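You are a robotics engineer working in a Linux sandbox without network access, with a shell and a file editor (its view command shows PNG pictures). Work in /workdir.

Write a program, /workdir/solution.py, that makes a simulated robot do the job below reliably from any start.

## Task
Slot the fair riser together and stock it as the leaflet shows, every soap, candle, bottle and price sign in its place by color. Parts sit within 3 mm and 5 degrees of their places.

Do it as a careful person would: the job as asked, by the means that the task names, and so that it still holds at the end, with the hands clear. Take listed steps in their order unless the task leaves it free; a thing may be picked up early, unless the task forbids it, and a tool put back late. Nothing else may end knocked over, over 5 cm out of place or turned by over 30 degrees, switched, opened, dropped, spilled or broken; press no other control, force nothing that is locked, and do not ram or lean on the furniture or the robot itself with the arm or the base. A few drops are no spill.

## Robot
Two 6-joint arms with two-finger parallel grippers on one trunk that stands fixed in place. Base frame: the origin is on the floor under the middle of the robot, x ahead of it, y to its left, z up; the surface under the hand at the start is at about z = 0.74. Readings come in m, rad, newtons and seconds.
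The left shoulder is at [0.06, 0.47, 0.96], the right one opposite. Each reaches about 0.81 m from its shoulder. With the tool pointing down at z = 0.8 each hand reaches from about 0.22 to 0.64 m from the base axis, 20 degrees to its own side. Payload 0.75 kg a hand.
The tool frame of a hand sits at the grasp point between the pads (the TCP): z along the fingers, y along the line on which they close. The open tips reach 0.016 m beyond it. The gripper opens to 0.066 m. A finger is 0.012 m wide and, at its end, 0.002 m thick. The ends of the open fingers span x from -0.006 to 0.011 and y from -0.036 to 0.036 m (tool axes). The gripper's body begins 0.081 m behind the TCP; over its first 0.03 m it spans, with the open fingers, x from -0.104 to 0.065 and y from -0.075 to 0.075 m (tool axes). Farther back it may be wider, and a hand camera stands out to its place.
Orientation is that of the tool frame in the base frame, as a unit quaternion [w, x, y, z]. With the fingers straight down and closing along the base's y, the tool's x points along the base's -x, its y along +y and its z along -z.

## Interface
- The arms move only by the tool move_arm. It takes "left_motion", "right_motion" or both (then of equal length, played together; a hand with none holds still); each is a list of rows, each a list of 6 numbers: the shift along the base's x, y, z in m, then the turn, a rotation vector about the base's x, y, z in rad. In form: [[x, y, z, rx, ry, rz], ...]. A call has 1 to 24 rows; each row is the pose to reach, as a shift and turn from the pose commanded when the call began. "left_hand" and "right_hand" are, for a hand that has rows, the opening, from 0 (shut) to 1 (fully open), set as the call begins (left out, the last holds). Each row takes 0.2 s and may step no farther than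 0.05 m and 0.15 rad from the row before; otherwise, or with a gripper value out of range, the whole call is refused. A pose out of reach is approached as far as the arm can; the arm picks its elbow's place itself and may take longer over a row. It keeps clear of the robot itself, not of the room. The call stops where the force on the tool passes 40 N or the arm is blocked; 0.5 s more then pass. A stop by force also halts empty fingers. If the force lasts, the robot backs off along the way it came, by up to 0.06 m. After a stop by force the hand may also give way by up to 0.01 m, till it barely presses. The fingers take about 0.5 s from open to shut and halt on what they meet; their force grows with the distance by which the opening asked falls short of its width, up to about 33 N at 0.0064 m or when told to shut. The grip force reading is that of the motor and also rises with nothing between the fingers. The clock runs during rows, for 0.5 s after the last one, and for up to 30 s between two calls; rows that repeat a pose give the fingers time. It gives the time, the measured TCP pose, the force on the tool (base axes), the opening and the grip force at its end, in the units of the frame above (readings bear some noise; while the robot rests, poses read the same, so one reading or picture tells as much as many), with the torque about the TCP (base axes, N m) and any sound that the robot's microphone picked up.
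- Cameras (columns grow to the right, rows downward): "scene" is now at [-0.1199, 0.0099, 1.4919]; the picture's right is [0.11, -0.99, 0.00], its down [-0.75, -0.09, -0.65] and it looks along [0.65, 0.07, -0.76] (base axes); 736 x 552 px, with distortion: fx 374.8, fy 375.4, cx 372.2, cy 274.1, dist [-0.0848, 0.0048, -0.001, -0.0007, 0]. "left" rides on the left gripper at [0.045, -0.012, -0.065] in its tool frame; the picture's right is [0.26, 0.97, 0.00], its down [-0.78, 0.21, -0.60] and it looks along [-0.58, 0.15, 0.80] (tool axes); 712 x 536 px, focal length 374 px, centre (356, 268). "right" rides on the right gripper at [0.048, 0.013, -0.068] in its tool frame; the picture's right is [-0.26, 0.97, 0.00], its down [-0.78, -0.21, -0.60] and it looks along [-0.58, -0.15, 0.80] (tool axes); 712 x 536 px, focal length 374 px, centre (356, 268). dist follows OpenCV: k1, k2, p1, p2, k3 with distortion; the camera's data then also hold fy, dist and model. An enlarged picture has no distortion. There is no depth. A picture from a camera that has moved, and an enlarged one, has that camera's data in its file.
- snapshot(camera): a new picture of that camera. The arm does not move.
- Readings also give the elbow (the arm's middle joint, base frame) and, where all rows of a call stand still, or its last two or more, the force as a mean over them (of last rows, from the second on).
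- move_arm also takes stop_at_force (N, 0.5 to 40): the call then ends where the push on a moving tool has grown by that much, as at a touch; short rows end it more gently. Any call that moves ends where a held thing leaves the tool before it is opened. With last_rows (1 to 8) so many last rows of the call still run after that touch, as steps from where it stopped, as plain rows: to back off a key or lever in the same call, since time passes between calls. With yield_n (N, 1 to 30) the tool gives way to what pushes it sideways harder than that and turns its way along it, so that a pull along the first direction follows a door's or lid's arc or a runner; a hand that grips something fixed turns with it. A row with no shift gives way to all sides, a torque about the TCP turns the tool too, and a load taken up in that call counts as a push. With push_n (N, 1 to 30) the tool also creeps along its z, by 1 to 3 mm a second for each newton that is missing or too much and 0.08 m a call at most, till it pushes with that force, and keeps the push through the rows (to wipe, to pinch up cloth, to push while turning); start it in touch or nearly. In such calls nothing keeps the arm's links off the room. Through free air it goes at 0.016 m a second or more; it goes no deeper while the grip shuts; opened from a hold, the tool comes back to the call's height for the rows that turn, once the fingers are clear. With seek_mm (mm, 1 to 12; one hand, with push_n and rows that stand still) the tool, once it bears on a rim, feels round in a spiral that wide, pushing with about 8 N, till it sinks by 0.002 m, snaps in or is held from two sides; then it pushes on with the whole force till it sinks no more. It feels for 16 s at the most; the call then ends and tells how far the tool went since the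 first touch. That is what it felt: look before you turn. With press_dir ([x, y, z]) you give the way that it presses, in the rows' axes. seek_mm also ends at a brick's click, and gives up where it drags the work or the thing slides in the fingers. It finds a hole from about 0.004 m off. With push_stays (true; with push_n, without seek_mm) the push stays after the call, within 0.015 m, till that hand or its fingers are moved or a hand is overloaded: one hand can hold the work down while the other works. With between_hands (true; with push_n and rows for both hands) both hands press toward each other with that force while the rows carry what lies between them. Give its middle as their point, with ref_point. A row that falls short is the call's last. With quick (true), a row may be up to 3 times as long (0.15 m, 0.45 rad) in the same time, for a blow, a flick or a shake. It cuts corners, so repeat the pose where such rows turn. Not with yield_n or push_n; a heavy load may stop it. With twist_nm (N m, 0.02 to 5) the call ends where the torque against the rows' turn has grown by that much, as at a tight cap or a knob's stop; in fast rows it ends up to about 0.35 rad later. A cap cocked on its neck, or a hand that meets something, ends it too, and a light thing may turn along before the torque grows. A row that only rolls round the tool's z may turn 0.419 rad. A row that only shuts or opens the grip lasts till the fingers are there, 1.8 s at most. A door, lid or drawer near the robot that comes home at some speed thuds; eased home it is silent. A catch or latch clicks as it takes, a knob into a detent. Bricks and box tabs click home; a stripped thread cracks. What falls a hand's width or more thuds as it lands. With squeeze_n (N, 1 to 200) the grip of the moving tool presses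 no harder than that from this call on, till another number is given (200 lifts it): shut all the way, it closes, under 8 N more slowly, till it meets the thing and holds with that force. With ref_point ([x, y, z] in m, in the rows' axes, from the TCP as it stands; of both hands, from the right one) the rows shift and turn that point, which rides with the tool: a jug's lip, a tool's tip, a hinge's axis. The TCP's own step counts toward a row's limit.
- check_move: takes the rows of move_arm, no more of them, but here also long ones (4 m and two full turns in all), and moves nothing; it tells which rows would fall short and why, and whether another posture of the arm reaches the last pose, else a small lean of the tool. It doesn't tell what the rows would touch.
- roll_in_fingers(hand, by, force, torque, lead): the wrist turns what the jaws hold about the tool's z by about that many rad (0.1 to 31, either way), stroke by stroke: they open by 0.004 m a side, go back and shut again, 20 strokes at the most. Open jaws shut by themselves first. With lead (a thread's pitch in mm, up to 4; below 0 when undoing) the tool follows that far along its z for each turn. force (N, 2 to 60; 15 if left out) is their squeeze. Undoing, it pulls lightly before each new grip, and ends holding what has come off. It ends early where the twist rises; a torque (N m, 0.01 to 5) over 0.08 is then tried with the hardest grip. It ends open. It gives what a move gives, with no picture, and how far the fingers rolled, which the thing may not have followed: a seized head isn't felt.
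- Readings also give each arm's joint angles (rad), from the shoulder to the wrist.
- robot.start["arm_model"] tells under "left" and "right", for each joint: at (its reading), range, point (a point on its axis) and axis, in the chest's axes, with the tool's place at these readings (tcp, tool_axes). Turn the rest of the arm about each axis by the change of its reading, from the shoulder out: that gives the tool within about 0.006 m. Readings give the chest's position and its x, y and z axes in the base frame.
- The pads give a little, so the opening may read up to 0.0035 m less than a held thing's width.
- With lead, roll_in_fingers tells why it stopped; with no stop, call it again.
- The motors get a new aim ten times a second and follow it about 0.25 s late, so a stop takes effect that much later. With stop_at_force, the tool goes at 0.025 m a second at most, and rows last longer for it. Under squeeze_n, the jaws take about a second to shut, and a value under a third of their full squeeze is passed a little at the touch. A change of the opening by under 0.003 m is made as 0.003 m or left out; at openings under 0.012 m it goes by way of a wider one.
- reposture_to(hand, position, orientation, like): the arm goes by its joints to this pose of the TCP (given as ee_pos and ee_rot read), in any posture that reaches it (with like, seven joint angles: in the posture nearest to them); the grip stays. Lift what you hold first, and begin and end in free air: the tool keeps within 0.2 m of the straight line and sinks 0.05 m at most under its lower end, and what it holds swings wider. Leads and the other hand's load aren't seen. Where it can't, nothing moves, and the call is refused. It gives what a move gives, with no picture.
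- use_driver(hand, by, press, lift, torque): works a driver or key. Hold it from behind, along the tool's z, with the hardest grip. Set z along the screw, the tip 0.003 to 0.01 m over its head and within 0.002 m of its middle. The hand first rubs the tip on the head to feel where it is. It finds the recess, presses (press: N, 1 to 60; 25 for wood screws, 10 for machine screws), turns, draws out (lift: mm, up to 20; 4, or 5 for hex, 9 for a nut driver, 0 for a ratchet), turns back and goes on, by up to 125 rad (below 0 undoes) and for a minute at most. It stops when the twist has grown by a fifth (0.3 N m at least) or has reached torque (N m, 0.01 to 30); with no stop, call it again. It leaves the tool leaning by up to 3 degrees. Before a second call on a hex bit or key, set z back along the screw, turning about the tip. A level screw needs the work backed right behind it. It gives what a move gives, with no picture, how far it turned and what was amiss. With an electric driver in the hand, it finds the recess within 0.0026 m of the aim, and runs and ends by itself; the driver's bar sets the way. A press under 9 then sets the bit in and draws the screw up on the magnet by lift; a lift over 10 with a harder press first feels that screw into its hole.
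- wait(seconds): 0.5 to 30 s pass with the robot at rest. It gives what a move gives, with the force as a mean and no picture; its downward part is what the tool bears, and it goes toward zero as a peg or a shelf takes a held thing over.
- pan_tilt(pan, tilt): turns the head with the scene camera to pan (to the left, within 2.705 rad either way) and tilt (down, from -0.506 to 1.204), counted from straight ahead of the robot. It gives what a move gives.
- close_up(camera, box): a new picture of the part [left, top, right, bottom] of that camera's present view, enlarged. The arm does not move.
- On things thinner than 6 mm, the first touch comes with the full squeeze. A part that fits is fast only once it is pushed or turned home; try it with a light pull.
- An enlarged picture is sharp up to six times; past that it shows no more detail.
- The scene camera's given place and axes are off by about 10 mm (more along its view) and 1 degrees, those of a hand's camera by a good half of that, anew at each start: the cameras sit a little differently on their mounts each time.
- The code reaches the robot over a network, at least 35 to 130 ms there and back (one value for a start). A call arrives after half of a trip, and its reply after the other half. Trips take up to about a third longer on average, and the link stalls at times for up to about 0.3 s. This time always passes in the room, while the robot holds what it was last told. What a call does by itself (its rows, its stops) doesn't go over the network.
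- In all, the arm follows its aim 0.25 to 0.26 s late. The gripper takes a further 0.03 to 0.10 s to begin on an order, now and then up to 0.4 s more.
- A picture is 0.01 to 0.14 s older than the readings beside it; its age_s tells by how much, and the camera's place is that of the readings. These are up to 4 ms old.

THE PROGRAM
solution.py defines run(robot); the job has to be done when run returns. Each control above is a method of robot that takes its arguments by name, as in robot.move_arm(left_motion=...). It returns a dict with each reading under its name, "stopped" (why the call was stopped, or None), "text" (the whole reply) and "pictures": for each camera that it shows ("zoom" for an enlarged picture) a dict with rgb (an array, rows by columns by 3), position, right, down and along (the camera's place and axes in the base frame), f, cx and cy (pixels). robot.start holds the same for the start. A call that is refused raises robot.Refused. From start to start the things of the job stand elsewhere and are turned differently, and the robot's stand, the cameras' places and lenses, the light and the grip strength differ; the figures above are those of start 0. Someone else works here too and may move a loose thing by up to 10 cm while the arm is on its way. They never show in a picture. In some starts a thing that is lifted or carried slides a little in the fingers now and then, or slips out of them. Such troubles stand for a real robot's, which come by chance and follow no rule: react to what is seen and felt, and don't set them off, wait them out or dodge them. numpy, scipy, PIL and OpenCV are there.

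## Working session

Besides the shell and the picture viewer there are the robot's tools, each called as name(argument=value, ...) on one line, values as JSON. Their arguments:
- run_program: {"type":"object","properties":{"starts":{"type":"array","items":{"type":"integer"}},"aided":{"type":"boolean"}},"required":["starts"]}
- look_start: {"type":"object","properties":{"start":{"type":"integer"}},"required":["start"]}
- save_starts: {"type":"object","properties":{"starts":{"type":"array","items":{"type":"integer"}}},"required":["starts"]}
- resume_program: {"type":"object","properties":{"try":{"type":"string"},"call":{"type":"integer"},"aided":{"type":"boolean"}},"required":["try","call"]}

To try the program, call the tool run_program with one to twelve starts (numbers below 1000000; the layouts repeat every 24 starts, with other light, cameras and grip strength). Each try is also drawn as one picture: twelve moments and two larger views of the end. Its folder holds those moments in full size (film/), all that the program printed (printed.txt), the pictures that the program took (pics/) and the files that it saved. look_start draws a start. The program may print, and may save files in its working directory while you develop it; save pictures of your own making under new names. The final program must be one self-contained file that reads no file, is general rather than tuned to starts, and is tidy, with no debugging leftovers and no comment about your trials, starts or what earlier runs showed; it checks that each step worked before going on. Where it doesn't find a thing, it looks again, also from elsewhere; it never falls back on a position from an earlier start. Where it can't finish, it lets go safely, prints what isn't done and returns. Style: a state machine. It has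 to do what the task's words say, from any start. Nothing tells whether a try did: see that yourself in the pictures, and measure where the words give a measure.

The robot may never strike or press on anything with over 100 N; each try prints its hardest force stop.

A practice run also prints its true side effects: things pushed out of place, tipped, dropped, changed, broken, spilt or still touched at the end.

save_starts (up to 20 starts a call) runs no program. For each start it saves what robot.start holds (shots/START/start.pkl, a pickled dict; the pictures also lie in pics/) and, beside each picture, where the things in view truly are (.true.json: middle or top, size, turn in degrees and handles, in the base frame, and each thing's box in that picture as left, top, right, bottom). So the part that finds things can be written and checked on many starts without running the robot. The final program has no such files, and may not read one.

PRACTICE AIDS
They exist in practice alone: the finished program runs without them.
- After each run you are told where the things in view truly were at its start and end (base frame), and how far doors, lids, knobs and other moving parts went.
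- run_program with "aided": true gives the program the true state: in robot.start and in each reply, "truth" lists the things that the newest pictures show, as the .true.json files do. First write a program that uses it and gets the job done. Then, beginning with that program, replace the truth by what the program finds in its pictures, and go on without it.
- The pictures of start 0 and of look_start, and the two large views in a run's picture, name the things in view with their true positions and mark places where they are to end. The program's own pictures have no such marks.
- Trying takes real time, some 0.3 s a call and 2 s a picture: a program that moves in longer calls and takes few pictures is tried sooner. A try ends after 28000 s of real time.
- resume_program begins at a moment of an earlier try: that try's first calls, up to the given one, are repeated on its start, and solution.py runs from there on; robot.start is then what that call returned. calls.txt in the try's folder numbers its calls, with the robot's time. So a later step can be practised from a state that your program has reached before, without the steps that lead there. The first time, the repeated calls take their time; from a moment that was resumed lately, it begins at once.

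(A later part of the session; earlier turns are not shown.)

```bash
cd /workdir/dev; cat src/h_workplace.py
```

```text
# ---------------------------------------------------------------- what stands where

PARKED = {"left": frame([0.36, 0.40, 1.17], [0.35, -0.1, -1], LEFT),
          "right": frame([0.33, -0.27, 1.2], [0.35, 0.2, -1], LEFT)}
PANORAMA_FOCAL = 900
TURNING_ROOM = bare_shape((-260, 170, -165, 250, -9, 40))
SURE_MARK, FAIR_MARK, LEAST_MARK = 0.3, 0.12, 0.06
GOOD_FIT, FAIR_FIT = 0.64, 0.5
# Tries at a fit: a factor for how far off the thing may be, and a share of the first doubt about the arms.
# With the whole of that doubt, a try begins at a random pose of the arm.
NEAR_TRIES = ((1, 0), (1, 0), (1, 0.01), (1, 0.01), (1, 0.1), (1, 0.1), (1, 0.5), (1, 1))
FIRST_TRIES = ((1, 0.01),) + ((1, 1),) * 23
WIDE_TRIES = NEAR_TRIES[:2] + ((2.5, 0), (2.5, 0), (5, 0), (5, 0)) + NEAR_TRIES[2:]
Outcome = namedtuple("Outcome", "rank quality found mistrust of_arms of_things poses", defaults=(0, 0, 0, 0, (), (), None))


class Thing(Body):
    """A part of the kit, due at a step of the leaflet, which belongs at `seat` in the frame of `support`.

    It may wait in one of `slots`. It enters `depth` millimetres and is let go `drop` millimetres short of that.
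    """

    def __init__(self, step, name, shape, support=None, seat=None, depth=0, slots=(), drop=0):
        super().__init__(name, shape)
        self.step, self.support, self.seat, self.slots = step, support, seat, slots
        self.depth, self.drop = depth * MM, drop * MM
        self.mark, self.last_pose = 0, None
        self.brought = self.seated = False

    def berths(self, bench):
        """The poses in which something would hold the thing upright: its slots, and its seat once it was brought there."""
        seats = [self.support.pose @ self.seat] if self.brought and self.support.seated else []
        return [bench.pose @ slot for slot in self.slots] + seats

    def lose(self):
        if self.pose is not None:
            self.last_pose = self.pose
        self.pose, self.mark, self.seated = None, 0, False


def kit():
    """The parts in the order of the leaflet's steps."""
    base = Thing(1, "base", base_shape())
    side = side_shape()
    things = [base] + [Thing(2, f"{name} side", side, base, place(0, y, 3), 11, RACK_SLOTS)
                       for name, y in (("left", 136), ("right", -136))]
    shelves = {goods: Thing(3 + tier / 10, f"{goods} shelf", shelf_shape(goods), base, place(x, 0, z + 3, -90), 12)
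               for tier, (goods, (x, z)) in enumerate(STEPS.items())}
    things += shelves.values()
    things.append(Thing(4, "header", board_shape("slate", 56, 20), base, place(111, 0, 186, 90), 42, RACK_SLOTS))
    things.append(Thing(4, "rail", board_shape("coral", 26, 12.5), base, place(-111, 0, 14, 90), 25, RACK_SLOTS, drop=7))
    for step, goods, shape in ((5, "bottle", bottle_shape), (5, "candle", candle_shape), (6, "soap", soap_shape)):
        things += [Thing(step, f"{colour} {goods}", shape(colour), shelves[goods], place(x, 0, POCKET_FLOOR), 5)
                   for colour, x in zip(COLOURS[goods], POCKETS_X)]
    return things + [Thing(7, f"{colour} sign", sign_shape(colour), shelves[goods], place(SIGN_X, 0, SIGN_FLOOR),
                           12 - SIGN_FLOOR, HOLDER_SLOTS) for goods, colour in SIGN_COLOURS.items()]


class Workplace:
    """The bench and the things on it, as the cameras have shown them."""

    def __init__(self, rig):
        self.rig = rig
        self.bench = Body("bench", bench_shape(), pose([0.5, 0.14, TRAY_TOP]))
        self.room = Body("room", room_shape(), self.bench.pose)
        self.things = kit()
        self.base, self.sides, self.signs = self.things[0], self.things[1:3], self.things[-3:]

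    def known(self, but=None):
        return [thing for thing in self.things if thing.pose is not None and thing is not but]

    def neighbours(self, bodies, within):
        """The loose things that could stand elsewhere and are so near to the bodies, the nearest first."""
        gaps = {thing: clearance(apply(thing.pose, thing.shape.probes)[None], 0, bodies, 0.1)[0] for thing in self.known()
                if thing.shape.stands_alone and not thing.seated and thing.name != bodies[0].name}
        return sorted((thing for thing in gaps if gaps[thing] < within), key=gaps.get)

    def room_for(self, thing, rise):
        """The room that the thing needs: where it lies, raised by so much, and for the base the room to turn it."""
        turning = [Body(thing.name, TURNING_ROOM, self.bench.pose)] * (thing is self.base)
        return [Body(thing.name, thing.shape, shifted(thing.pose, UP * rise))] + turning

    def hindrances(self, thing):
        """The loose things that lie on the thing or in its way."""
        return self.neighbours(self.room_for(thing, 6 * MM), -3 * MM)

    def riser(self):
        return [self.base] + [thing for thing in self.things[1:] if thing.seated]

    def obstacles(self, arm, but=None):
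        return self.known(but) + [self.bench, self.room] + self.rig.other(arm).bodies()

    def seat_of(self, thing):
        """Where the thing belongs; what spans the two sides is set by them."""
        seat = thing.support.pose @ thing.seat
        if self.bearers(thing) is self.sides:
            left, right = (apply(side.pose, thing.seat[:3, 3] - UP * side.seat[2, 3]) for side in self.sides)
            seat = pose((left + right) / 2, align(self.base.pose[:3, 1], unit(left - right)) @ seat[:3, :3])
        return seat

    def is_home(self, thing, shift=2.5 * MM, angle=4 * DEG):
        if thing.pose is not None and thing is self.base:
            return len(self.riser()) > 1 or (np.array(apart(thing.shape, thing.pose, self.bench.pose)) < (25 * MM, 4 * DEG)).all()
        if thing.pose is None or not self.is_ready_for(thing):
            return False
        return (np.array(apart(thing.shape, thing.pose, self.seat_of(thing))) < (shift, angle)).all()

    def bearers(self, thing):
        """The parts that hold the thing when it is home."""
        return self.sides if thing.support is self.base and thing not in self.sides else [thing.support]

    def is_ready_for(self, thing):
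        return all(bearer.seated for bearer in self.bearers(thing))

    def panorama(self):
        """The whole table, stitched from three enlarged pictures."""
        tiles = [self.rig.view(corners(0.2, 0.78, y - 0.2, y + 0.2, 0.74, 0.8)) for y in (0.58, 0.15, -0.28)]
        bounds = np.vstack([(np.array([(0, 0), tile.size]) - tile.centre) / tile.focal for tile in tiles])
        centre, size = -bounds.min(0) * PANORAMA_FOCAL, (np.ptp(bounds, axis=0) * PANORAMA_FOCAL).astype(int)
        rgb = np.zeros((*size[::-1], 3), np.uint8)
        for tile in tiles:
            scale = PANORAMA_FOCAL / tile.focal
            cv2.warpAffine(tile.rgb, np.c_[scale * np.eye(2), centre - scale * tile.centre], size, rgb,
                           borderMode=cv2.BORDER_TRANSPARENT)
        picture = {"rgb": rgb, "f": PANORAMA_FOCAL, "cx": centre[0] + 0.5, "cy": centre[1] + 0.5}
        return View(picture, self.rig.head, self.rig.bodies())

    def find_bench(self, view):
        """Finds the tray with its rack, and from it the head camera's true pose."""
        finder, shape, given = Finder(view, self.bench, self.room, []), self.bench.shape, view.pose
        finder.prepare(shape, finder.covered(view.screens))
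        turns = about(2, finder.random.uniform(-0.07, 0.07, 20000))
        centres = finder.random.uniform((0.3, -0.2, TRAY_TOP), (0.7, 0.45, TRAY_TOP), (20000, 3)) + turns @ shape.centre
        guesses = finder.breed(shape, lambda places: np.full(len(places), TRAY_TOP + shape.box[:, 2].min()), turns, centres)
        both, results = [self.bench, self.room], []

        def fit_from(guess, scatter=0.0):
            self.bench.pose, self.room.pose, view.pose = guess, guess, given
            Unknown([view], view.eye, doubt(10, 0.9)).move(RANDOM.normal(0, scatter, 6))
            for shift in (12, 5):
                unknowns = [Unknown(bodies, guess[:3, 3], doubt((shift, shift, 0), (0, 0, shift * share)))
                            for bodies, share in ((both, 0.25), ([self.room], 0.06))]
                fit = Fit([view], both, both, unknowns + [Unknown([view], view.eye, doubt(10, 0.9))], len(results))
            results.append((fit.score()[0], self.bench.pose, self.room.pose, view.pose))
            results.sort(key=lambda result: -result[0])

        for guess in guesses[:3] * 2:
            fit_from(guess)
        for offset in ((0, 20), (0, -20), (15, 0), (-15, 0), (0, 40), (0, -40), (0, 10), (0, -10)):
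            fit_from(results[0][1] @ place(*offset))
        for offset in RANDOM.normal(0, (12, 8, 0, 0.7), (24, 4)):
            fit_from(results[0][1] @ place(*offset), 0.8)
        score, self.bench.pose, self.room.pose, view.pose = results[0]
        if score < 0.42:
            raise Setback("the tray is not in view")
        self.rig.head = view.pose

    def seek(self, view, things, enough=SURE_MARK):
        """Checks the things as far as the view shows them, and searches it for those whose mark is not enough."""
        finder = Finder(view, self.bench, self.room, self.known())
        things = sorted(things, key=lambda t: (not t.shape.bears_things, -t.shape.radius.round(1), np.ptp(t.shape.box[:, 2])))
        guesses = {thing: [] if thing.pose is None else [thing.pose] for thing in things}
        for thing in things:
            others = self.known(but=thing)
            if thing.pose is not None and finder.paint_match(thing, others)[1] > 0.4:
                mark, found = finder.best_of(thing, [thing.pose], others)
                if mark < min(FAIR_MARK, thing.mark / 2) or apart(thing.shape, thing.pose, found.pose)[0] > 6 * MM:
                    thing.lose()
        for thing in things:
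            if thing.mark >= enough or thing.seated:
                continue
            others = self.known(but=thing)
            guesses[thing] += [berth @ half_turn for berth in thing.berths(self.bench) for half_turn in HALF_TURNS
                               if all(np.linalg.norm(berth[:3, 3] - other.pose[:3, 3]) > 15 * MM for other in others)]
            mark, found = finder.best_of(thing, guesses[thing], others)
            if mark < (FAIR_MARK if thing.slots and thing.last_pose is None else enough):
                mark, found = max((mark, found), finder.search(thing, others), key=lambda result: result[0])
            if mark > max(thing.mark, LEAST_MARK):
                thing.pose, thing.doubt, thing.mark = found.pose, found.doubt + doubt((2.5, 2.5, 0.5), (0.3, 0.3, 1)), mark
                if thing is self.base and self.read_lettering(view):
                    thing.pose = (finder.best_of(thing, [thing.pose], others)[1] or thing).pose
                if thing in self.signs and not finder.is_slotted(thing, thing.pose):
                    last = thing.pose if thing.last_pose is None else thing.last_pose
                    thing.pose = max(thing.pose @ SIGN_ROLLS, key=lambda rolled: rolled[:3, 2] @ last[:3, 2])
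                    self.read_price(view, thing)

    def read_price(self, view, sign):
        """Rolls what is known of the nearly square sign if its price shows that another edge is the top."""
        outward = sign.pose[:3, 1] * np.sign((view.eye - sign.centre) @ sign.pose[:3, 1])
        votes = np.zeros(len(SIGN_ROLLS))
        for i, roll in enumerate(SIGN_ROLLS):
            points = apply(sign.pose @ roll, SIGN_FACE) + 2.5 * MM * outward
            shown = view.shows(points + MM * outward, self.known(but=sign))
            if shown.mean() > 0.6 and outward @ unit(view.eye - sign.centre) > 0.3:
                tones = sample(view.smooth, view.project(points[shown])[0][None]).mean(2).ravel() + 1
                ink = ((tones / np.median(tones) - 1) * (1 if sign.name == "blue sign" else -1)).clip(0)
                spread = np.cov(ink, PRICE_FIELD[shown]) + np.diag([0.0004, 0.01])
                votes[i] = spread[0, 1] / np.sqrt(spread[0, 0] * spread[1, 1])
        if votes.max() > max(0.35, 1.4 * votes[0]):
            sign.pose, sign.seated = sign.pose @ SIGN_ROLLS[votes.argmax()], False

    def read_lettering(self, view):
        """Turns what is known of the base round if the word on its front shows at the other edge."""
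        vote = 0
        for sign, half_turn in zip((1, -1), HALF_TURNS):
            points = apply(self.base.pose @ half_turn, LETTERING)
            shown = view.shows(points + MM * UP, self.known(but=self.base))
            if shown.mean() > 0.6:
                dark, light = np.percentile(sample(view.smooth, view.project(points[shown])[0][None]).mean(2), (4, 96))
                vote += sign * (1 - dark / light - 0.25)
        if vote < -0.08:
            self.base.pose = self.base.pose @ HALF_TURNS[1]
        return vote < -0.08

    def observe(self, views, loose=(), tries=WIDE_TRIES, guesses=()):
        """Fits the arms, the riser and the loose things to the views; returns 0 if the fit is poor.

        The first loose thing is the one that matters: it is tried farther and farther off, and at the guesses,
        its paint tells which try is best, and the share of its edges that were found is returned.
        """
        loose, key = list(loose), list(loose)[:1]
        arms = [arm for arm in self.rig.arms if arm.load in loose or any(view.arm is arm for view in views)]
        marks = [thing for thing in self.known() if thing in loose or thing.mark > SURE_MARK and thing.shape.radius > 0.1
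                 and all(thing is not arm.load for arm in self.rig.arms)]
        leeways = {thing: thing.doubt for thing in loose} | {arm.load: arm.grip_doubt(1.5, 2, 0.2) for arm in self.rig.arms if arm.load}
        finders = [(Finder(view, self.bench, self.room, self.known()), thing) for view in views for thing in key]
        before, best = {member: member.pose for member in self.known() + self.rig.arms + views}, Outcome()
        for count, (guess, (scale, mistrust)) in enumerate([(None, each) for each in tries] + [(each, (3, 0)) for each in guesses]):
            if guess is not None:
                loose[0].pose = guess
            of_arms = [arm.unknown(views, mistrust) for arm in arms]
            for unknown in of_arms * (mistrust == 1):
                unknown.move(RANDOM.normal(0, 0.7, 6))
            of_things = [Unknown(self.riser(), self.base.centre, self.base.doubt)] if self.base in marks else []
            of_things += [Unknown([thing], thing.centre, thing.doubt + (scale ** 2 - 1) * leeways.get(thing, 0))
                          for thing in marks if thing is not self.base and (thing in loose or not thing.seated)]
            unknowns = of_arms + of_things + [Unknown([view], view.eye, doubt(1, 0.1)) for view in views if not view.arm]
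            if count % 2 and views[1:]:
                Fit(views[1:], key, self.known(), [unknown for unknown in of_things if unknown.members == key], count)
            fit = Fit(views, marks + [self.bench], self.known() + [self.bench], unknowns, count)
            quality, found = fit.quality(key) - 0.003 * count, fit.score(key or None)[0]
            paint = sum(finder.painted(thing, self.known(but=thing)) for finder, thing in finders) / len(views)
            rank = quality + 0.7 * paint - 0.012 * scale
            plain_to_hand = views[0].arm is not None and found > 0.7
            if quality > (GOOD_FIT if mistrust else FAIR_FIT - 0.1 * plain_to_hand) and rank > best.rank:
                best = Outcome(rank, quality, found, mistrust, of_arms, of_things, {member: member.pose for member in before})
            put_back(before)
            if best.quality > GOOD_FIT:
                break
        put_back(best.poses or before)
        for arm, unknown in zip(arms, best.of_arms):
            arm.learn(unknown, best.mistrust, best.quality > (GOOD_FIT + FAIR_FIT) / 2)
        for unknown in best.of_things:
            unknown.members[0].doubt = unknown.covariance + doubt((0.2, 0.2, 0.05), (0.02, 0.02, 0.05))
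        return best.found


def put_back(poses):
    for member, old_pose in poses.items():
        member.pose = old_pose
```

```bash
cd /workdir/dev; cat src/j_job.py
```

```text
# ---------------------------------------------------------------- the job

MOST_SETBACKS, MOST_MISSES, MOST_STROKES = 14, 8, 20
HOVER, HOME = 3 * MM, 3 * MM
MOST_LEAD = np.array([1 * MM, 1 * MM, 0, 0, 0, 0.4 * DEG])
SEARCH_SPOTS = [(x, y) for x in (-140, 40, 170) for y in (-420, -210, 0, 210, 420)]


def misfit(thing, goal):
    """How far the thing's feet lie sideways from where the goal would put them."""
    feet = thing.shape.feet
    return abs((apply(thing.pose, feet) - apply(goal, feet))[:, :2]).max()


def round_about(point, reach):
    return point + corners(-1, 1, -1, 1, -0.5, 0.5) * reach


class Job:
    """The state machine: each state does one step, checks it, and returns the next state."""

    def __init__(self, robot):
        self.rig = Rig(robot)
        self.workplace = Workplace(self.rig)
        self.planner = Planner(self.workplace)
        self.due = self.thing = self.arm = self.hold = self.seating = self.goal = None
        self.setbacks, self.misses, self.clearing, self.lead = Counter(), 0, False, np.zeros(6)

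    def run(self, state):
        while state:
            try:
                state = state()
            except Setback as setback:
                print(f"{state.__name__}: {setback}")
                self.setbacks[self.due] += 1
                state = self.recover if self.setbacks[self.due] < MOST_SETBACKS + 4 else self.give_up

    # ---- moves and looks that the states share

    def travel(self, arm, q):
        if abs(q - arm.q).max() > 0.04:
            arm.follow(self.planner.find_path(arm, q))

    def park(self, arm):
        q = solve_joints(arm.side, PARKED[arm.side])
        self.travel(arm, q)
        if arm.adrift:
            arm.jump(q)

    def let_go(self, arm):
        """Opens the fingers a little and draws them back."""
        arm.hold(None)
        arm.set_opening(arm.opening + RELEASE_SPARE + 2 * MM)
        arm.draw_back(STAND_OFF)

    def look_from(self, arm, points, distance):
        """Takes the arm's camera to where it sees the points; None if it can't get there."""
        q = self.planner.choose_viewpoint(arm, points, distance)
        if q is None:
            return None
        self.park(self.rig.other(arm))
        self.travel(arm, q)
        if arm.opening < FULL_OPENING - 3 * MM:
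            arm.set_opening(FULL_OPENING)
        return self.rig.view(arm=arm)

    def look_at_seat(self):
        """Finds how the thing lies to its seat, by both cameras or else by the head's; tells whether it was seen."""
        thing, workplace = self.thing, self.workplace
        points = np.vstack([round_about(point, 0.025) for point in (*thing.box, *apply(workplace.seat_of(thing), thing.shape.box))])
        views = [self.rig.view(points), self.rig.view(arm=self.arm)]
        loose = [thing] + [bearer for bearer in workplace.bearers(thing) if bearer is not workplace.base]
        return bool(workplace.observe(views, loose) or workplace.observe(views[:1], loose, NEAR_TRIES[:2]))

    def find_load(self):
        if not self.look_at_seat():
            raise Setback(f"the {self.thing.name} is not seen in the hand")

    def measure_load(self, shift, tilt):
        """Finds the held thing after a move in which it may have slid and turned by so much."""
        self.thing.doubt = self.arm.grip_doubt(shift, tilt)
        self.expect_jolt()
        self.find_load()

    def measure_feet(self):
        """How far the held thing's feet are beside and above the place where it is to be let go."""
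        self.measure_load(1.5, 2)
        thing, seat = self.thing, self.workplace.seat_of(self.thing)
        heights = (apply(thing.pose, thing.shape.feet) - apply(seat, thing.shape.feet))[:, 2]
        return misfit(thing, seat), heights.max() - thing.drop

    def expect_jolt(self):
        """Widens the doubt about the arm, the base and what holds the thing, which a touch may have shifted."""
        base = self.workplace.base
        self.arm.flaw_doubt += 0.002 * FLAW_DOUBT
        base.doubt = base.doubt + doubt((1.2, 1.2, 0), (0, 0, 0.3))
        for bearer in self.workplace.bearers(self.thing):
            if bearer is not base:
                sway = doubt((0.4, 0.4, 0.1), (0.7 if bearer in self.workplace.sides else 0.1, 0.1, 0.15))
                bearer.doubt = doubt_about(bearer, bearer.pose[:3, 3], bearer.pose[:3, :3], sway)

    # ---- states: finding out what is to be done

    def survey(self):
        for arm in self.rig.arms:
            arm.jump(solve_joints(arm.side, PARKED[arm.side]))
        self.rig.turn_head(0.1, 0.88)
        view = self.workplace.panorama()
        self.workplace.find_bench(view)
        self.workplace.seek(view, self.workplace.things)
        return self.calibrate

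    def calibrate(self):
        """Each hand looks over its half of the table, which shows its arm's flaws and what the head can't see."""
        workplace = self.workplace
        for arm, spots in zip(self.rig.arms, (((-150, 60), (0, 330)), ((0, -190), (30, -400)))):
            tries = FIRST_TRIES
            for spot in (None, *spots):
                if spot:
                    view = self.look_from(arm, round_about((workplace.bench.pose @ place(*spot, 25))[:3, 3], 0.05), 0.27)
                else:
                    view = self.rig.view(arm=arm)
                if view and workplace.observe([view], tries=tries):
                    tries = NEAR_TRIES
                    workplace.seek(view, [thing for thing in workplace.things if thing.mark < SURE_MARK])
                    if workplace.base.pose is not None:
                        workplace.read_lettering(view)
            if tries is FIRST_TRIES:
                raise Setback(f"the {arm.side} hand's camera does not make out the table")
        workplace.base.seated = workplace.is_home(workplace.base)
        return self.review

    def review(self):
        """With the hands clear, checks that everything is where it was left."""
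        for arm in self.rig.arms:
            self.park(arm)
        view = self.workplace.panorama()
        self.workplace.observe([view])
        self.workplace.seek(view, self.workplace.things)
        for sign in self.workplace.signs:
            if sign.seated:
                self.workplace.read_price(view, sign)
        return self.choose

    def choose(self):
        waiting = [thing for thing in self.workplace.things if not thing.seated]
        if not waiting:
            return None
        thing = self.due = self.thing = min(waiting, key=lambda t: (t.step, self.setbacks[t] // 2))
        if self.setbacks[thing] >= MOST_SETBACKS:
            return self.report
        unsure = thing.mark < SURE_MARK or self.setbacks[thing] or self.workplace.is_home(thing, 20 * MM, 20 * DEG)
        return self.locate if unsure else self.plan

    def locate(self):
        """Looks for the thing with a hand's camera: where it was last seen, then all over the table."""
        thing, workplace = self.thing, self.workplace
        spots = [(workplace.bench.pose @ place(*spot, 20))[:3, 3] for spot in SEARCH_SPOTS]
        last_pose = thing.last_pose if thing.pose is None else thing.pose
        if last_pose is not None:
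            last_place = apply(last_pose, thing.shape.centre)
            spots = [last_place] + sorted(spots, key=lambda spot: np.linalg.norm(spot - last_place))
        thing.mark = min(thing.mark, FAIR_MARK)
        for spot in spots:
            arms = sorted(self.rig.arms, key=lambda arm: np.linalg.norm(spot - SHOULDER[arm.side]))
            view = next(filter(None, (self.look_from(arm, round_about(spot, 0.04), 0.2 + thing.shape.radius / 2) for arm in arms)), None)
            if view:
                workplace.observe([view])
                workplace.seek(view, [thing], enough=1)
                if thing.mark > (FAIR_MARK + SURE_MARK) / 2 and workplace.observe([view], [thing], NEAR_TRIES):
                    break
        if thing.mark < FAIR_MARK:
            raise Setback(f"the {thing.name} is not found")
        thing.seated = workplace.is_home(thing)
        return self.review if thing.seated else self.plan

    # ---- states: taking the thing

    def plan(self):
        """Chooses an arm and a hold for the thing that is due; if it is hemmed in, for clearing it or a neighbour."""
        thing, planner, workplace = self.due, self.planner, self.workplace
        hindrances, pick = workplace.hindrances(thing), None
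        if not hindrances and thing is workplace.base:
            pick = planner.choose_towing()
        elif not hindrances:
            self.seating = planner.seating_holds(thing)
            pick = planner.choose_pick(thing, self.seating) or planner.choose_pick(thing, self.seating)
        self.clearing = not pick
        if self.clearing:
            self.setbacks[thing] += 1
            for thing in hindrances or [thing, *workplace.neighbours([thing], 30 * MM)]:
                movable = thing.shape.stands_alone and not workplace.hindrances(thing)
                if pick := movable and planner.choose_clearing(thing, workplace.room_for(self.due, 15 * MM)):
                    break
            else:
                raise Setback(f"no way to take the {self.due.name}")
        self.thing, (_, self.arm, self.hold) = thing, pick
        self.park(self.rig.other(self.arm))
        return self.approach

    def approach(self):
        """Brings the hand before the thing and then close to it, and checks at both places where the thing is."""
        arm, thing, hold = self.arm, self.thing, self.hold.tools[0]
        self.travel(arm, arm.joints_for(backed(thing.pose @ hold, STAND_OFF)))
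        arm.set_opening(self.hold.openings(RELEASE_SPARE if thing is self.workplace.base else PICK_SPARE)[0])
        if self.lies_as_expected():
            arm.glide(backed(thing.pose @ hold, STAND_OFF - 8 * MM), rest=0)
            arm.glide(backed(thing.pose @ hold, 24 * MM))
            if self.lies_as_expected():
                return self.grasp
            arm.draw_back(STAND_OFF / 2)
        if thing.pose is None:
            raise Setback(f"the {thing.name} is not where it was")
        return self.approach if self.rig.other(arm).load else self.plan

    def lies_as_expected(self):
        """Looks at the thing from the hand; if the fit is in doubt, searches the picture for it."""
        thing, workplace = self.thing, self.workplace
        view, expected = self.rig.view(arm=self.arm), thing.pose
        if self.rig.other(self.arm).load:
            if not workplace.observe([view], [thing]):
                raise Setback(f"the {thing.name} is not seen in the other hand")
        else:
            thing.doubt = thing.doubt + doubt((1.5, 1.5, 0.3), (0.2, 0.2, 1))
            found = workplace.observe([view], [thing])
            if found < (FAIR_FIT if apart(thing.shape, expected, thing.pose)[0] < 2 * MM else GOOD_FIT):
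                thing.mark = min(thing.mark, FAIR_MARK)
                workplace.seek(view, [thing], enough=1)
                if thing.pose is None or not workplace.observe([view], [thing], NEAR_TRIES[:2]):
                    thing.lose()
                    return False
                thing.pose = turned_like(thing.shape, expected, thing.pose)
        return (np.array(apart(thing.shape, expected, thing.pose)) < (8 * MM, 10 * DEG)).all()

    def grasp(self):
        arm, thing, giver = self.arm, self.thing, self.rig.other(self.arm)
        arm.glide(thing.pose @ self.hold.tools[0], step=10 * MM)
        arm.set_opening(0)
        if not -4 * MM < arm.opening - self.hold.widths[0] < 2.5 * MM:
            raise Setback(f"the fingers have missed the {thing.name}")
        self.misses = 0
        if thing is self.workplace.base:
            return self.tow
        grip = inverse(arm.pose) @ thing.pose
        pinch = apply(grip @ self.hold.tools[0], PINCH_POINT)
        squaring = pose(pinch * (1, 0, 1), align((grip @ self.hold.tools[0])[:3, 1], LEFT)) @ pose(-pinch)
        thing.pose, arm.width = arm.pose @ squaring @ grip, arm.opening
        arm.hold(thing)
        thing.doubt = arm.grip_doubt(2, 2.5)
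        if giver.load:
            self.let_go(giver)
            self.park(giver)
        else:
            arm.retreat(UP * lift_of(thing))
        return self.put_away if self.clearing else self.route

    def tow(self):
        """Leads the base a stroke along its way and looks where it has got to; lets go where the hold no longer serves."""
        arm, base, hold = self.arm, self.thing, self.hold.tools[0]
        way, *grip = self.planner.choose_towing((arm, self.hold)) or [[]]
        self.misses += 1
        if len(way) < 2 or grip != [arm, self.hold] or self.misses > MOST_STROKES:
            arm.glide(base.pose @ hold, learning=0)
            self.let_go(arm)
            self.setbacks[base] += 0.5
            base.seated = self.workplace.is_home(base)
            return self.review
        goal = way[:4][-1]
        stroke = difference(base.pose @ hold, goal @ hold)
        beyond = np.r_[4 * MM * unit(stroke[:3]), 0, 0, stroke[5].clip(-7 * DEG, 7 * DEG)]
        arm.glide(twist(beyond, (goal @ hold)[:3, 3]) @ goal @ hold, step=8 * MM, learning=0)
        base.pose = shifted(goal, (arm.pose - goal @ hold)[:3, 3] * (1, 1, 0))
        base.doubt = doubt_about(base, arm.pose[:3, 3], np.eye(3), doubt((2, 2, 0.3), (0.1, 0.1, 2)))
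        if not self.workplace.observe([self.rig.view(round_about(base.centre, 0.2))], [base]):
            raise Setback("the base is not where it was led")
        return self.tow

    def route(self):
        """Takes the thing to its seat if this hold suits that, else to where it can be taken anew."""
        arm, thing = self.arm, self.thing
        held = Holds([inverse(arm.grip)], [arm.width], [0])
        costs = self.planner.seat_costs(arm, thing, held)[:, 0] + lever_cost(thing.shape, held.tools[0])
        best = (costs.min(), None, None)
        for least, _, transfer in self.planner.transfers(thing) * 3:
            if best[0] > least + 3:
                best = min(best, transfer(thing, arm, held, self.seating) or best, key=lambda option: option[0])
        if not np.isfinite(best[0]):
            raise Setback(f"no way to pass the {thing.name} on")
        _, self.hold, self.goal = best
        if self.goal is not None:
            return self.hand_over if self.hold else self.set_down
        thing.pose = thing.pose @ inverse(thing.shape.symmetries[costs.argmin()])
        arm.hold(thing)
        return self.bring

    def hand_over(self):
        self.travel(self.arm, self.arm.joints_for(self.goal @ inverse(self.arm.grip)))
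        self.arm = self.rig.other(self.arm)
        return self.approach

    def set_down(self):
        arm, thing, tool = self.arm, self.thing, self.goal @ inverse(self.arm.grip)
        self.travel(arm, arm.joints_for(shifted(tool, UP * 0.03)))
        arm.glide(shifted(tool, UP * 0.01))
        arm.nudge(UP * (tool[2, 3] - arm.pose[2, 3] - 2 * MM))
        self.let_go(arm)
        thing.pose, thing.doubt = self.goal, doubt((2.5, 2.5, 0.5), (0.4, 0.4, 3))
        return self.review if self.clearing else self.plan

    # ---- states: seating the thing

    def bring(self):
        arm, thing = self.arm, self.thing
        thing.brought, self.lead = True, np.zeros(6)
        entry = shifted(self.workplace.seat_of(thing), self.planner.entry_of(thing))
        self.travel(arm, arm.joints_for(entry @ inverse(arm.grip)))
        self.measure_load(2.5, 3)
        return self.align

    def align(self):
        """Holds the thing just over its seat till the cameras show it in line."""
        arm, thing, workplace = self.arm, self.thing, self.workplace
        for bearer in workplace.bearers(thing):
            bearer.seated = bearer is workplace.base or workplace.is_home(bearer, 4 * MM, 2.5 * DEG)
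        if not workplace.is_ready_for(thing):
            return self.put_away
        rise = UP * (thing.depth + HOVER) + RANDOM.normal(0, min(self.misses // 2, 3) * 0.3 * MM, 3) * (1, 1, 0)
        for look in range(3):
            seat = workplace.seat_of(thing)
            goal = shifted(twist(self.lead, seat[:3, 3]) @ seat, rise)
            for attempt in range(7):
                if look and misfit(thing, goal) < (0.45 + 0.05 * attempt) * MM:
                    break
                first = not look and not attempt
                arm.settle(shifted(goal, UP * 4 * MM * first) @ inverse(arm.grip), 0.8 if first else 0.35)
                if not look and attempt:
                    break
            if look and not attempt:
                break
            if look < 2:
                thing.doubt = thing.doubt + arm.grip_doubt(0.5, 0.5) / 10
                self.find_load()
        return self.insert

    def insert(self):
        """Lowers the thing into its seat for as long as it sinks; a further try will aim off against the way it strays."""
        arm, thing, workplace = self.arm, self.thing, self.workplace
        floor, top = workplace.seat_of(thing)[2, 3] + thing.drop, thing.pose[2, 3]
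        heights, step = np.linspace(top, floor - 2 * MM, int((top - floor + 2 * MM) / 0.014) + 2, retstep=True)
        for height in heights[1:]:
            arm.nudge(UP * step)
            if thing.pose[2, 3] > height + 5 * MM:
                break
        aside, above = self.measure_feet()
        self.lead = np.clip(0.8 * self.lead + 0.6 * difference(thing.pose, workplace.seat_of(thing)), -MOST_LEAD, MOST_LEAD)
        if aside > HOME:
            return self.withdraw
        if above < HOME:
            return self.release
        if above < thing.depth - thing.drop - 4 * MM:
            return self.insert if thing.pose[2, 3] < top - 4 * MM else self.withdraw
        return self.feel if self.misses and workplace.bearers(thing) is not workplace.sides else self.withdraw

    def feel(self):
        """The thing stands on the rim of its seat: feels round for the opening."""
        self.arm.feel_round()
        return self.release if max(self.measure_feet()) < HOME else self.withdraw

    def withdraw(self):
        arm, thing = self.arm, self.thing
        arm.retreat(UP * (self.workplace.seat_of(thing)[2, 3] + thing.depth + 12 * MM - thing.pose[2, 3]))
        self.misses += 1
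        if self.misses >= MOST_MISSES:
            raise Setback(f"the {thing.name} does not go in")
        if arm.adrift:
            arm.jump(arm.q)
        self.measure_load(1, 1.5)
        return self.align

    def release(self):
        thing, workplace = self.thing, self.workplace
        self.let_go(self.arm)
        thing.pose, thing.doubt = workplace.seat_of(thing), SEATED_DOUBT
        self.expect_jolt()
        thing.seated = self.look_at_seat() and workplace.is_home(thing)
        if not thing.seated:
            raise Setback(f"the {thing.name} has not stayed in its place")
        return self.review

    # ---- states: when something has gone wrong

    def recover(self):
        """Sorts out what the hands hold, takes them clear, and starts the step afresh."""
        for arm in self.rig.arms:
            if arm.has_lost_load():
                arm.load.lose()
                arm.hold(None)
            arm.width = arm.opening
        holder = next((arm for arm in self.rig.arms if arm.load), None)
        for arm in self.rig.arms:
            cramped = arm.gaps(arm.q[None], arm.opening, self.workplace.obstacles(arm, but=arm.load), arm.load)[0] < 8 * MM
            if arm is not holder:
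                if cramped or arm.load or arm.opening < SHUT:
                    self.let_go(arm)
                if holder:
                    self.park(arm)
        if not holder:
            return self.review if self.due else self.survey
        self.arm, self.misses = holder, 0
        if holder.gaps(holder.q[None], holder.opening, self.workplace.obstacles(holder, but=holder.load), holder.load)[0] < 8 * MM:
            holder.retreat(UP * (self.thing.depth + 15 * MM))
        if holder.adrift:
            holder.jump(holder.q)
        return self.inspect

    def inspect(self):
        """Finds anew how the thing sits in the fingers, where it may have slid or swung."""
        arm, thing, count = self.arm, self.thing, self.setbacks[self.due]
        if count >= MOST_SETBACKS or count % 4 == 0 and thing.shape.stands_alone:
            return self.put_away
        views = [self.rig.view(round_about(arm.pose[:3, 3], 0.05 + 1.5 * thing.shape.radius)), self.rig.view(arm=arm)]
        pinch = apply(arm.pose, PINCH_POINT)
        guesses = [twist(np.r_[-UP * drop * MM, arm.pose[:3, 1] * angle * DEG], pinch) @ thing.pose
                   for angle in (0, -15, 15, -30, 30, -45, 45, -65, 65, -90, 90) for drop in (0, 14)]
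        thing.doubt = arm.grip_doubt(2.5, 3)
        if not self.workplace.observe(views, [thing], guesses=guesses):
            self.travel(arm, self.planner.choose_display(arm))
            raise Setback(f"the {thing.name} is not seen in the hand")
        return self.put_away if self.clearing else self.route

    def put_away(self):
        """Puts the held thing on the table, to take it afresh or to leave it."""
        arm, thing = self.arm, self.thing
        reserved = self.workplace.room_for(self.due, 15 * MM) if self.clearing else []
        poses, costs = self.planner.places_to_leave(thing, arm, Holds([inverse(arm.grip)], [arm.width], [0]), reserved)
        if not len(poses):
            raise Setback(f"no room to put the {thing.name} down")
        self.goal, self.clearing = poses[costs.argmin()], True
        return self.set_down

    def give_up(self):
        """Lowers whatever is still held till it touches something, and lets it go there."""
        for arm in self.rig.arms:
            with suppress(Setback):
                if arm.load:
                    arm.touch_down()
                    self.let_go(arm)
        return self.report

    def report(self):
        print("Not done:", ", ".join(thing.name for thing in self.workplace.things if not thing.seated))


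def run(robot):
    job = Job(robot)
    job.run(job.survey)
```

```bash
cd /workdir/dev; cat src/f_finder.py
```

```text
# ---------------------------------------------------------------- finding things

# Each paint in light and in shade, as log(red/green), log(blue/green) and log(brightness),
# counted from the colour of the tray.
PAINTS = {
    "blue": ((-0.47, 0.78, -0.15), (-0.28, 0.62, -0.95), (-0.2, 0.49, -0.65)), "pink": ((0.12, 0.45, 0.35), (0.24, 0.33, -0.55)),
    "green": ((-0.36, 0.03, 0.15), (-0.54, -0.14, -0.4), (-0.26, -0.06, -0.6)),
    "purple": ((0, 0.67, 0.25), (0.09, 0.8, -0.3), (0.05, 0.5, -0.55)),
    "red": ((0.8, 0.33, -0.45), (0.8, -0.2, -1.35)), "coral": ((0.55, 0.25, -0.1), (0.47, 0.02, -0.85), (0.68, -0.08, -1.25)),
    "teal": ((-0.78, 0.38, -0.1), (-0.26, 0.08, -0.75)), "yellow": ((-0.04, -0.52, 0.1), (0.08, -0.75, -0.7), (0.04, -0.59, -0.85)),
    "orange": ((0.33, -0.28, -0.05), (0.48, -0.45, -0.65), (0.26, -0.29, -0.5)),
    "white": ((-0.17, 0.34, 0.5), (-0.08, 0.15, -0.3)),
    "tin": ((-0.2, 0.37, 0.35), (-0.12, 0.3, -0.3)), "sage": ((-0.3, 0.22, 0.15), (-0.28, 0.16, -0.3), (-0.15, 0.05, -1.15)),
    "slate": ((-0.28, 0.36, -0.8), (-0.08, 0.2, -1.6)), "cherry": ((0.17, -0.14, 0), (0.21, -0.18, -0.4)),
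    "slot": ((0.12, 0.02, -0.85), (0.2, -0.15, -0.9), (0.4, -0.57, -1.7), (0.55, -0.8, -2.3)),
    "walnut": ((0.04, 0.2, -0.8), (0.18, -0.1, -1.15)), "mat": ((-0.6, 0.16, -0.35), (-0.55, 0.1, -0.6)),
}
SHADES = np.stack(np.meshgrid(np.arange(-1.2, 1.2, 0.04), np.arange(-1.2, 1.2, 0.04),
                              np.arange(-2.4, 1.2, 0.15), indexing="ij"), -1)
RESTS = np.array([np.eye(3), about(0, np.pi / 2), about(0, -np.pi / 2),
                  about(1, np.pi / 2), about(1, -np.pi / 2), about(0, np.pi)])
SEATED_DOUBT = doubt(1.5, 1.5)
# Rounds of a search: the blur that is used, and the size of the steps.
ROUNDS = ((0, 1), (0, 0.6), (1, 0.35), (1, 0.2), (2, 0.1), (2, 0))
TUMBLING_ROUNDS = ((0, 1), (0, 1), (0, 0.8), (0, 0.6), (0, 0.4), (1, 0.3), (1, 0.2), (1, 0.15), (2, 0.1), (2, 0))


@cache
def paint_table(paint):
    """How much each shade is like the paint; in the dark, hue tells little."""
    tones = [np.add(a, np.subtract(b, a) * share) for a, b in itertools.combinations(PAINTS[paint], 2)
             for share in np.linspace(0, 1, 6)]
    spread = np.array([0.09, 0.12, 0.3]) + (-1.7 - SHADES[..., 2:]).clip(0) * (0.3, 0.5, 0)
    distance = np.min([(((SHADES - tone) / spread) ** 2).sum(-1) for tone in tones], 0)
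    return np.exp(-0.5 * distance).astype(np.float32).ravel()


def leans(thing):
    return (RESTS[np.nonzero(thing.shape.rests)][:, 2] @ thing.pose[2, :3]).max() < np.cos(4 * DEG)


class Ground:
    """The height of the surface on which a thing would rest, all over the table."""

    CELL = 2 * MM

    def __init__(self, bench, things):
        self.map = np.full((700, 900), -1, np.float32)
        tops = [apply(bench.pose, solid.corners) for solid in bench.shape.solids[:2]]
        self.table = min(top[:, 2].max() for top in tops)
        tops += [thing.box for thing in things if thing.shape.bears_things]
        for top in sorted(tops, key=lambda points: points[:, 2].max()):
            outline = cv2.convexHull(self.cells(top)[:, ::-1].astype(np.int32))
            cv2.fillConvexPoly(self.map, outline, float(np.sort(top[:, 2])[4:].mean()))

    def cells(self, points):
        return np.clip(np.rint((points[..., :2] + (0.1, 0.9)) / self.CELL).astype(int), 0, (699, 899))

    def height(self, points):
        cells = self.cells(points)
        return self.map[cells[..., 0], cells[..., 1]]

    def depth_of(self, thing):
        """How deep the thing would be sunk in the lowest ground under it."""
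        return self.height(thing.box).clip(self.table).min() - apply(thing.pose, thing.shape.probes)[:, 2].min()

    def resting_doubt(self, thing, eye):
        """A thing that lies over an edge may lean, one on even ground doesn't, and one that leans may be anywhere."""
        if leans(thing):
            spread, ray = doubt(5, 8), unit(thing.centre - eye) * thing.shape.radius / 5
            spread[:3, :3] += np.outer(ray, ray)
            return spread
        if np.ptp(self.height(thing.box)) < 3 * MM:
            return doubt((4, 4, 1.2), (0.6, 0.6, 4))
        lean = min(12, 0.4 / thing.shape.radius + 2)
        return doubt(5, (lean, lean, 4))


class Finder:
    """Searches one view for things, by their paint and their edges."""

    BLURS = (5, 2.5, 1.2)

    def __init__(self, view, bench, room, things):
        self.view, self.bench, self.room = view, bench, room
        self.random = np.random.default_rng(int(view.rgb[::16, ::16].sum()))
        tray = apply(bench.pose, self.random.uniform((-0.2, -0.43, 0.001), (0.13, 0.43, 0.001), (1500, 3)))
        tray = tray[view.shows(tray, things)]
        colours = (sample(view.smooth, view.project(tray)[0][None]) if len(tray) > 20 else view.smooth).reshape(-1, 3)
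        bright = colours[np.argsort(colours[:, 1])[len(colours) * 55 // 100:len(colours) * 85 // 100]]
        tones = np.log(view.smooth * 1.08 / np.median(bright, 0).clip(20) + 0.02)
        features = (tones[..., 0] - tones[..., 1], tones[..., 2] - tones[..., 1], tones.mean(2))
        origin, step = SHADES[0, 0, 0], SHADES[1, 1, 1] - SHADES[0, 0, 0]
        self.shades = np.ravel_multi_index([np.rint((f - o) / s).astype(int) for f, o, s in zip(features, origin, step)],
                                           SHADES.shape[:3], mode="clip")

    @cached_property
    def grain(self):
        """Which way the edges run at each pixel, as a doubled angle, for each blur."""
        dx, dy = (cv2.Sobel(self.view.smooth, cv2.CV_32F, *order, scale=1 / 8) for order in ((1, 0), (0, 1)))
        grain = np.dstack([(dy * dy - dx * dx).sum(2), -2 * (dx * dy).sum(2)])
        grain /= (dx * dx + dy * dy).sum(2)[..., None] + 40
        return [cv2.GaussianBlur(grain, (0, 0), blur) * np.float32(np.sqrt(blur)) for blur in self.BLURS]

    def likeness(self, paint):
        return paint_table(paint)[self.shades]

    def covered(self, bodies):
        """Where the bodies fill the view."""
        mask = np.zeros(self.shades.shape, np.uint8)
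        for body in bodies:
            for solid in body.shape.solids:
                pixels, depth = self.view.project(apply(body.pose, solid.corners))
                if depth.min() > 0.005:
                    cv2.fillConvexPoly(mask, cv2.convexHull(np.rint(pixels).astype(np.int32)), 1)
        return mask > 0

    def rate(self, shape, turns, places, level, tumbling):
        """How well the shape would match at each of many poses; a tumbling one should also fill its patch of paint."""
        view = self.view
        turns, places = view.pose[:3, :3].T @ turns, apply(inverse(view.pose), places)
        eyes = -np.einsum("nji,nj->ni", turns, places)
        turns, places = turns.astype(np.float32), places.astype(np.float32)[..., None]

        def pixels(seen):
            return (seen[:, :2] / seen[:, 2:].clip(0.01) * view.focal).transpose(0, 2, 1) + view.centre

        painted = area = 0
        for paint, skin in self.skin.items():
            shown = (eyes @ skin[:, 1].T - (skin[:, 0] * skin[:, 1]).sum(1)).clip(0) / np.linalg.norm(eyes, axis=1)[:, None]
            values = sample(self.maps[paint][level], pixels(turns @ skin[:, 0].T + places))
            painted += (values * shown).sum(1) / shown.sum(1).clip(0.5) / len(self.skin)
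            area += shown.mean(1)
        edges = shape.edges[self.some_edges].astype(np.float32)
        seen, heading = turns @ edges[:, 0].T + places, turns @ edges[:, 1].T
        u, v = (heading[:, i] * seen[:, 2] - seen[:, i] * heading[:, 2] for i in (0, 1))
        grain = sample(self.grain[level], pixels(seen))
        lined = (grain[..., 0] * (u * u - v * v) + grain[..., 1] * 2 * u * v) / (u * u + v * v + 1e-9)
        shown = facing(shape, eyes, self.some_edges)
        return painted * (painted * area if tumbling else 1) * (0.4 + (lined * shown).sum(1) / shown.sum(1).clip(8))

    def prepare(self, shape, covered):
        self.skin = {paint: self.random.permutation(skin)[:96 // len(shape.skin)].astype(np.float32)
                     for paint, skin in shape.skin.items()}
        plain, boost = np.where(covered, 0.25, 1).astype(np.float32), 1 if shape.stands_alone else 2
        self.maps = {paint: [cv2.GaussianBlur((boost * self.likeness(paint)).clip(0, 1) * plain, (0, 0), blur * 0.6)
                             for blur in self.BLURS] for paint in shape.skin}
        bends = np.linalg.norm(np.cross(shape.edges[:, 2], shape.edges[:, 3]), axis=1)
        share = np.where(shape.edge_kind == OUTLINE, 0.3 * bends, 1) * np.sqrt(shape.edge_trust)
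        self.some_edges = self.random.choice(len(share), 90, False, share / share.sum())

    def scatter(self, shape, ground, covered, turns):
        """For each of the turns, a place that puts a painted spot of the shape on a pixel of that colour."""
        pixels, spots = [], []
        for (paint, skin), some in zip(self.skin.items(), np.array_split(turns, len(self.skin))):
            weight = (self.maps[paint][-1] * ~covered)[::2, ::2].astype(float) ** 2
            weight = (weight / (0.03 + cv2.blur(weight, (41, 41))).clip(0.03)).ravel() + 1e-12
            chosen = self.random.choice(len(weight), len(some), p=weight / weight.sum())
            pixels.append(2 * np.array(np.unravel_index(chosen, covered[::2, ::2].shape)[::-1]).T)
            spots.append(self.random.choice(skin[:, 0], len(some)))
        rays, arms = self.view.rays(np.vstack(pixels)), np.einsum("nij,nj->ni", turns, np.vstack(spots) - shape.centre)
        levels = np.where(self.random.random(len(turns)) < 0.75, TRAY_TOP - 0.004,
                          self.random.choice(np.unique(ground.map)[1:], len(turns)))
        rise = levels + arms[:, 2] + shape.depth_below(turns) - self.view.eye[2]
        return self.view.eye + rays * (rise / np.minimum(rays[:, 2], -0.05))[:, None] - arms

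    def breed(self, shape, ground, turns, centres, tumbling=False):
        """Keeps the best poses and tries others near them, ever nearer; returns the best apart."""
        eye = self.view.eye
        rounds, (families, family, children) = (TUMBLING_ROUNDS, (20, 5, 30)) if tumbling else (ROUNDS, (6, 12, 14))
        spin = np.full(3, 0.2) if tumbling else UP * 0.012 / shape.radius
        for level, step in rounds:
            heights = ground(centres).clip(0.7) + shape.depth_below(turns)
            centres = eye + (centres - eye) * ((heights - eye[2]) / (centres[:, 2] - eye[2]))[:, None]
            rating = self.rate(shape, turns, centres - turns @ shape.centre, level, tumbling) * (ground(centres) > 0)
            order, leaders, chosen = np.argsort(-rating)[:100 * families], [], []
            while len(order) and len(leaders) < families:
                cosines = (turns[order] * turns[order[0]]).sum(1)[:, [2] if shape.is_round else [0, 2]]
                parallel = (cosines > 0.85 if tumbling else abs(cosines) > 0.7).all(1)
                alike = (np.linalg.norm(centres[order] - centres[order[0]], axis=1) < (0.04 if tumbling else 0.025)) & parallel
                leaders.append(order[0])
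                chosen += list(order[alike][:family])
                order = order[~alike]
            if step:
                parents = np.repeat(chosen, children)
                noise = self.random.standard_normal((len(parents), 6)) * step * (np.arange(len(parents)) % children > 0)[:, None]
                turns = Rotation.from_rotvec(noise[:, 3:] * spin).as_matrix() @ turns[parents]
                centres = centres[parents] + noise[:, :3] * (7 * MM + 0.05 * shape.radius) * (1, 1, 0)
        return [pose(centres[i] - turns[i] @ shape.centre, turns[i]) for i in leaders]

    def paint_match(self, thing, bodies):
        """The mean likeness of the thing's skin where it shows, and the share of it that shows."""
        means, shares = [], []
        for paint, skin in thing.shape.skin.items():
            points, normals = apply(thing.pose, skin[:, 0]), skin[:, 1] @ thing.pose[:3, :3].T
            area = ((self.view.eye - points) * normals).sum(1).clip(0)
            shown = (area > 0) & self.view.shows(points + MM * normals, bodies)
            shares.append(area[shown].sum() / max(area.sum(), 1e-6))
            if shown.any():
                columns, rows = np.rint(self.view.project(points[shown])[0].clip(0, self.view.size - 1)).astype(int).T
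                means.append(np.average(paint_table(paint)[self.shades[rows, columns]], 0, area[shown]))
        return np.prod(means) ** (1 / len(means)) if means else 0, np.mean(shares)

    def painted(self, thing, bodies):
        likeness, share = self.paint_match(thing, bodies)
        return likeness * np.sqrt(share)

    def is_slotted(self, thing, guess):
        gaps = [apart(thing.shape, guess, berth) for berth in thing.berths(self.bench)]
        return thing.seated or any(shift < 15 * MM and angle < 8 * DEG for shift, angle in gaps)

    def best_of(self, thing, guesses, others, solids=()):
        """The guess that fits best, as a mark and a body with its doubt.

        It should not be sunk in the solids, and a plate that is out of its slot is easily mistaken if seen edge-on.
        """
        ground, best = Ground(self.bench, others), (0, None)
        guesses = [guess @ lookalike for guess in guesses
                   for lookalike in thing.shape.lookalikes[:1 if self.is_slotted(thing, guess) else None]]
        for guess, loosely in itertools.product(guesses, (False,) if thing.seated else (False, True)):
            trial = Body(thing.name, thing.shape, guess)
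            if self.painted(trial, others) < max(0.1, best[0]):
                continue
            spread = ground.resting_doubt(trial, self.view.eye) if loosely else SEATED_DOUBT
            for share in (1, 0.3, 0.05) if loosely and leans(trial) else (1,):
                if share < 1:
                    ray = self.view.eye - trial.centre
                    trial.pose = shifted(trial.pose, ray / max(ray[2], 0.05) * max(ground.depth_of(trial), 0))
                unknown = Unknown([trial], trial.centre, share * spread)
                edges, support = Fit([self.view], [trial], others + [trial, self.bench], [unknown]).score()
            trial.doubt = unknown.covariance
            slotted = self.is_slotted(thing, trial.pose)
            depth = max(0 if slotted else ground.depth_of(trial), -clearance(apply(trial.pose, trial.shape.probes)[None], 0, solids)[0])
            mark = edges * self.painted(trial, others) * min(1, support / 20) * (0.5 if depth > 3.5 * MM else 1)
            if thing.slots and not slotted:
                mark *= edges * abs(unit(trial.centre - self.view.eye) @ trial.pose[:3, 1]) ** 0.3
            elif thing.slots and apart(thing.shape, guess, trial.pose)[0] > 4 * MM:
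                mark *= 0.8
            best = max(best, (mark, trial), key=lambda result: result[0])
        return best

    def search(self, thing, others):
        """Looks for the thing all over the view: resting on a side, and if it leans or has got lost, turned anyhow."""
        shape, ground, solids = thing.shape, Ground(self.bench, others), others + [self.room]
        covered = self.covered([other for other in others if not other.shape.bears_things] + self.view.screens + [self.room])
        self.prepare(shape, covered)
        count = int(5000 + 50000 * shape.radius)
        turns = about(2, self.random.uniform(0, 2 * np.pi, count)) @ RESTS[self.random.choice(6, count, p=shape.rests)]
        best = self.best_of(thing, self.breed(shape, ground.height, turns, self.scatter(shape, ground, covered, turns)), others, solids)
        hint = best[1].pose if best[0] > 0.25 and leans(best[1]) else thing.last_pose
        if best[0] < 0.55 and hint is not None:
            swings = self.random.standard_normal((20000, 3)) * self.random.choice((0.3, 0.6, 1.2, 3), (20000, 1))
            turns = Rotation.from_rotvec(swings).as_matrix() @ hint[:3, :3]
            guesses = self.breed(shape, ground.height, turns, self.scatter(shape, ground, covered, turns), tumbling=True)
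            best = max(best, self.best_of(thing, guesses, others, solids), key=lambda result: result[0])
        return best
```

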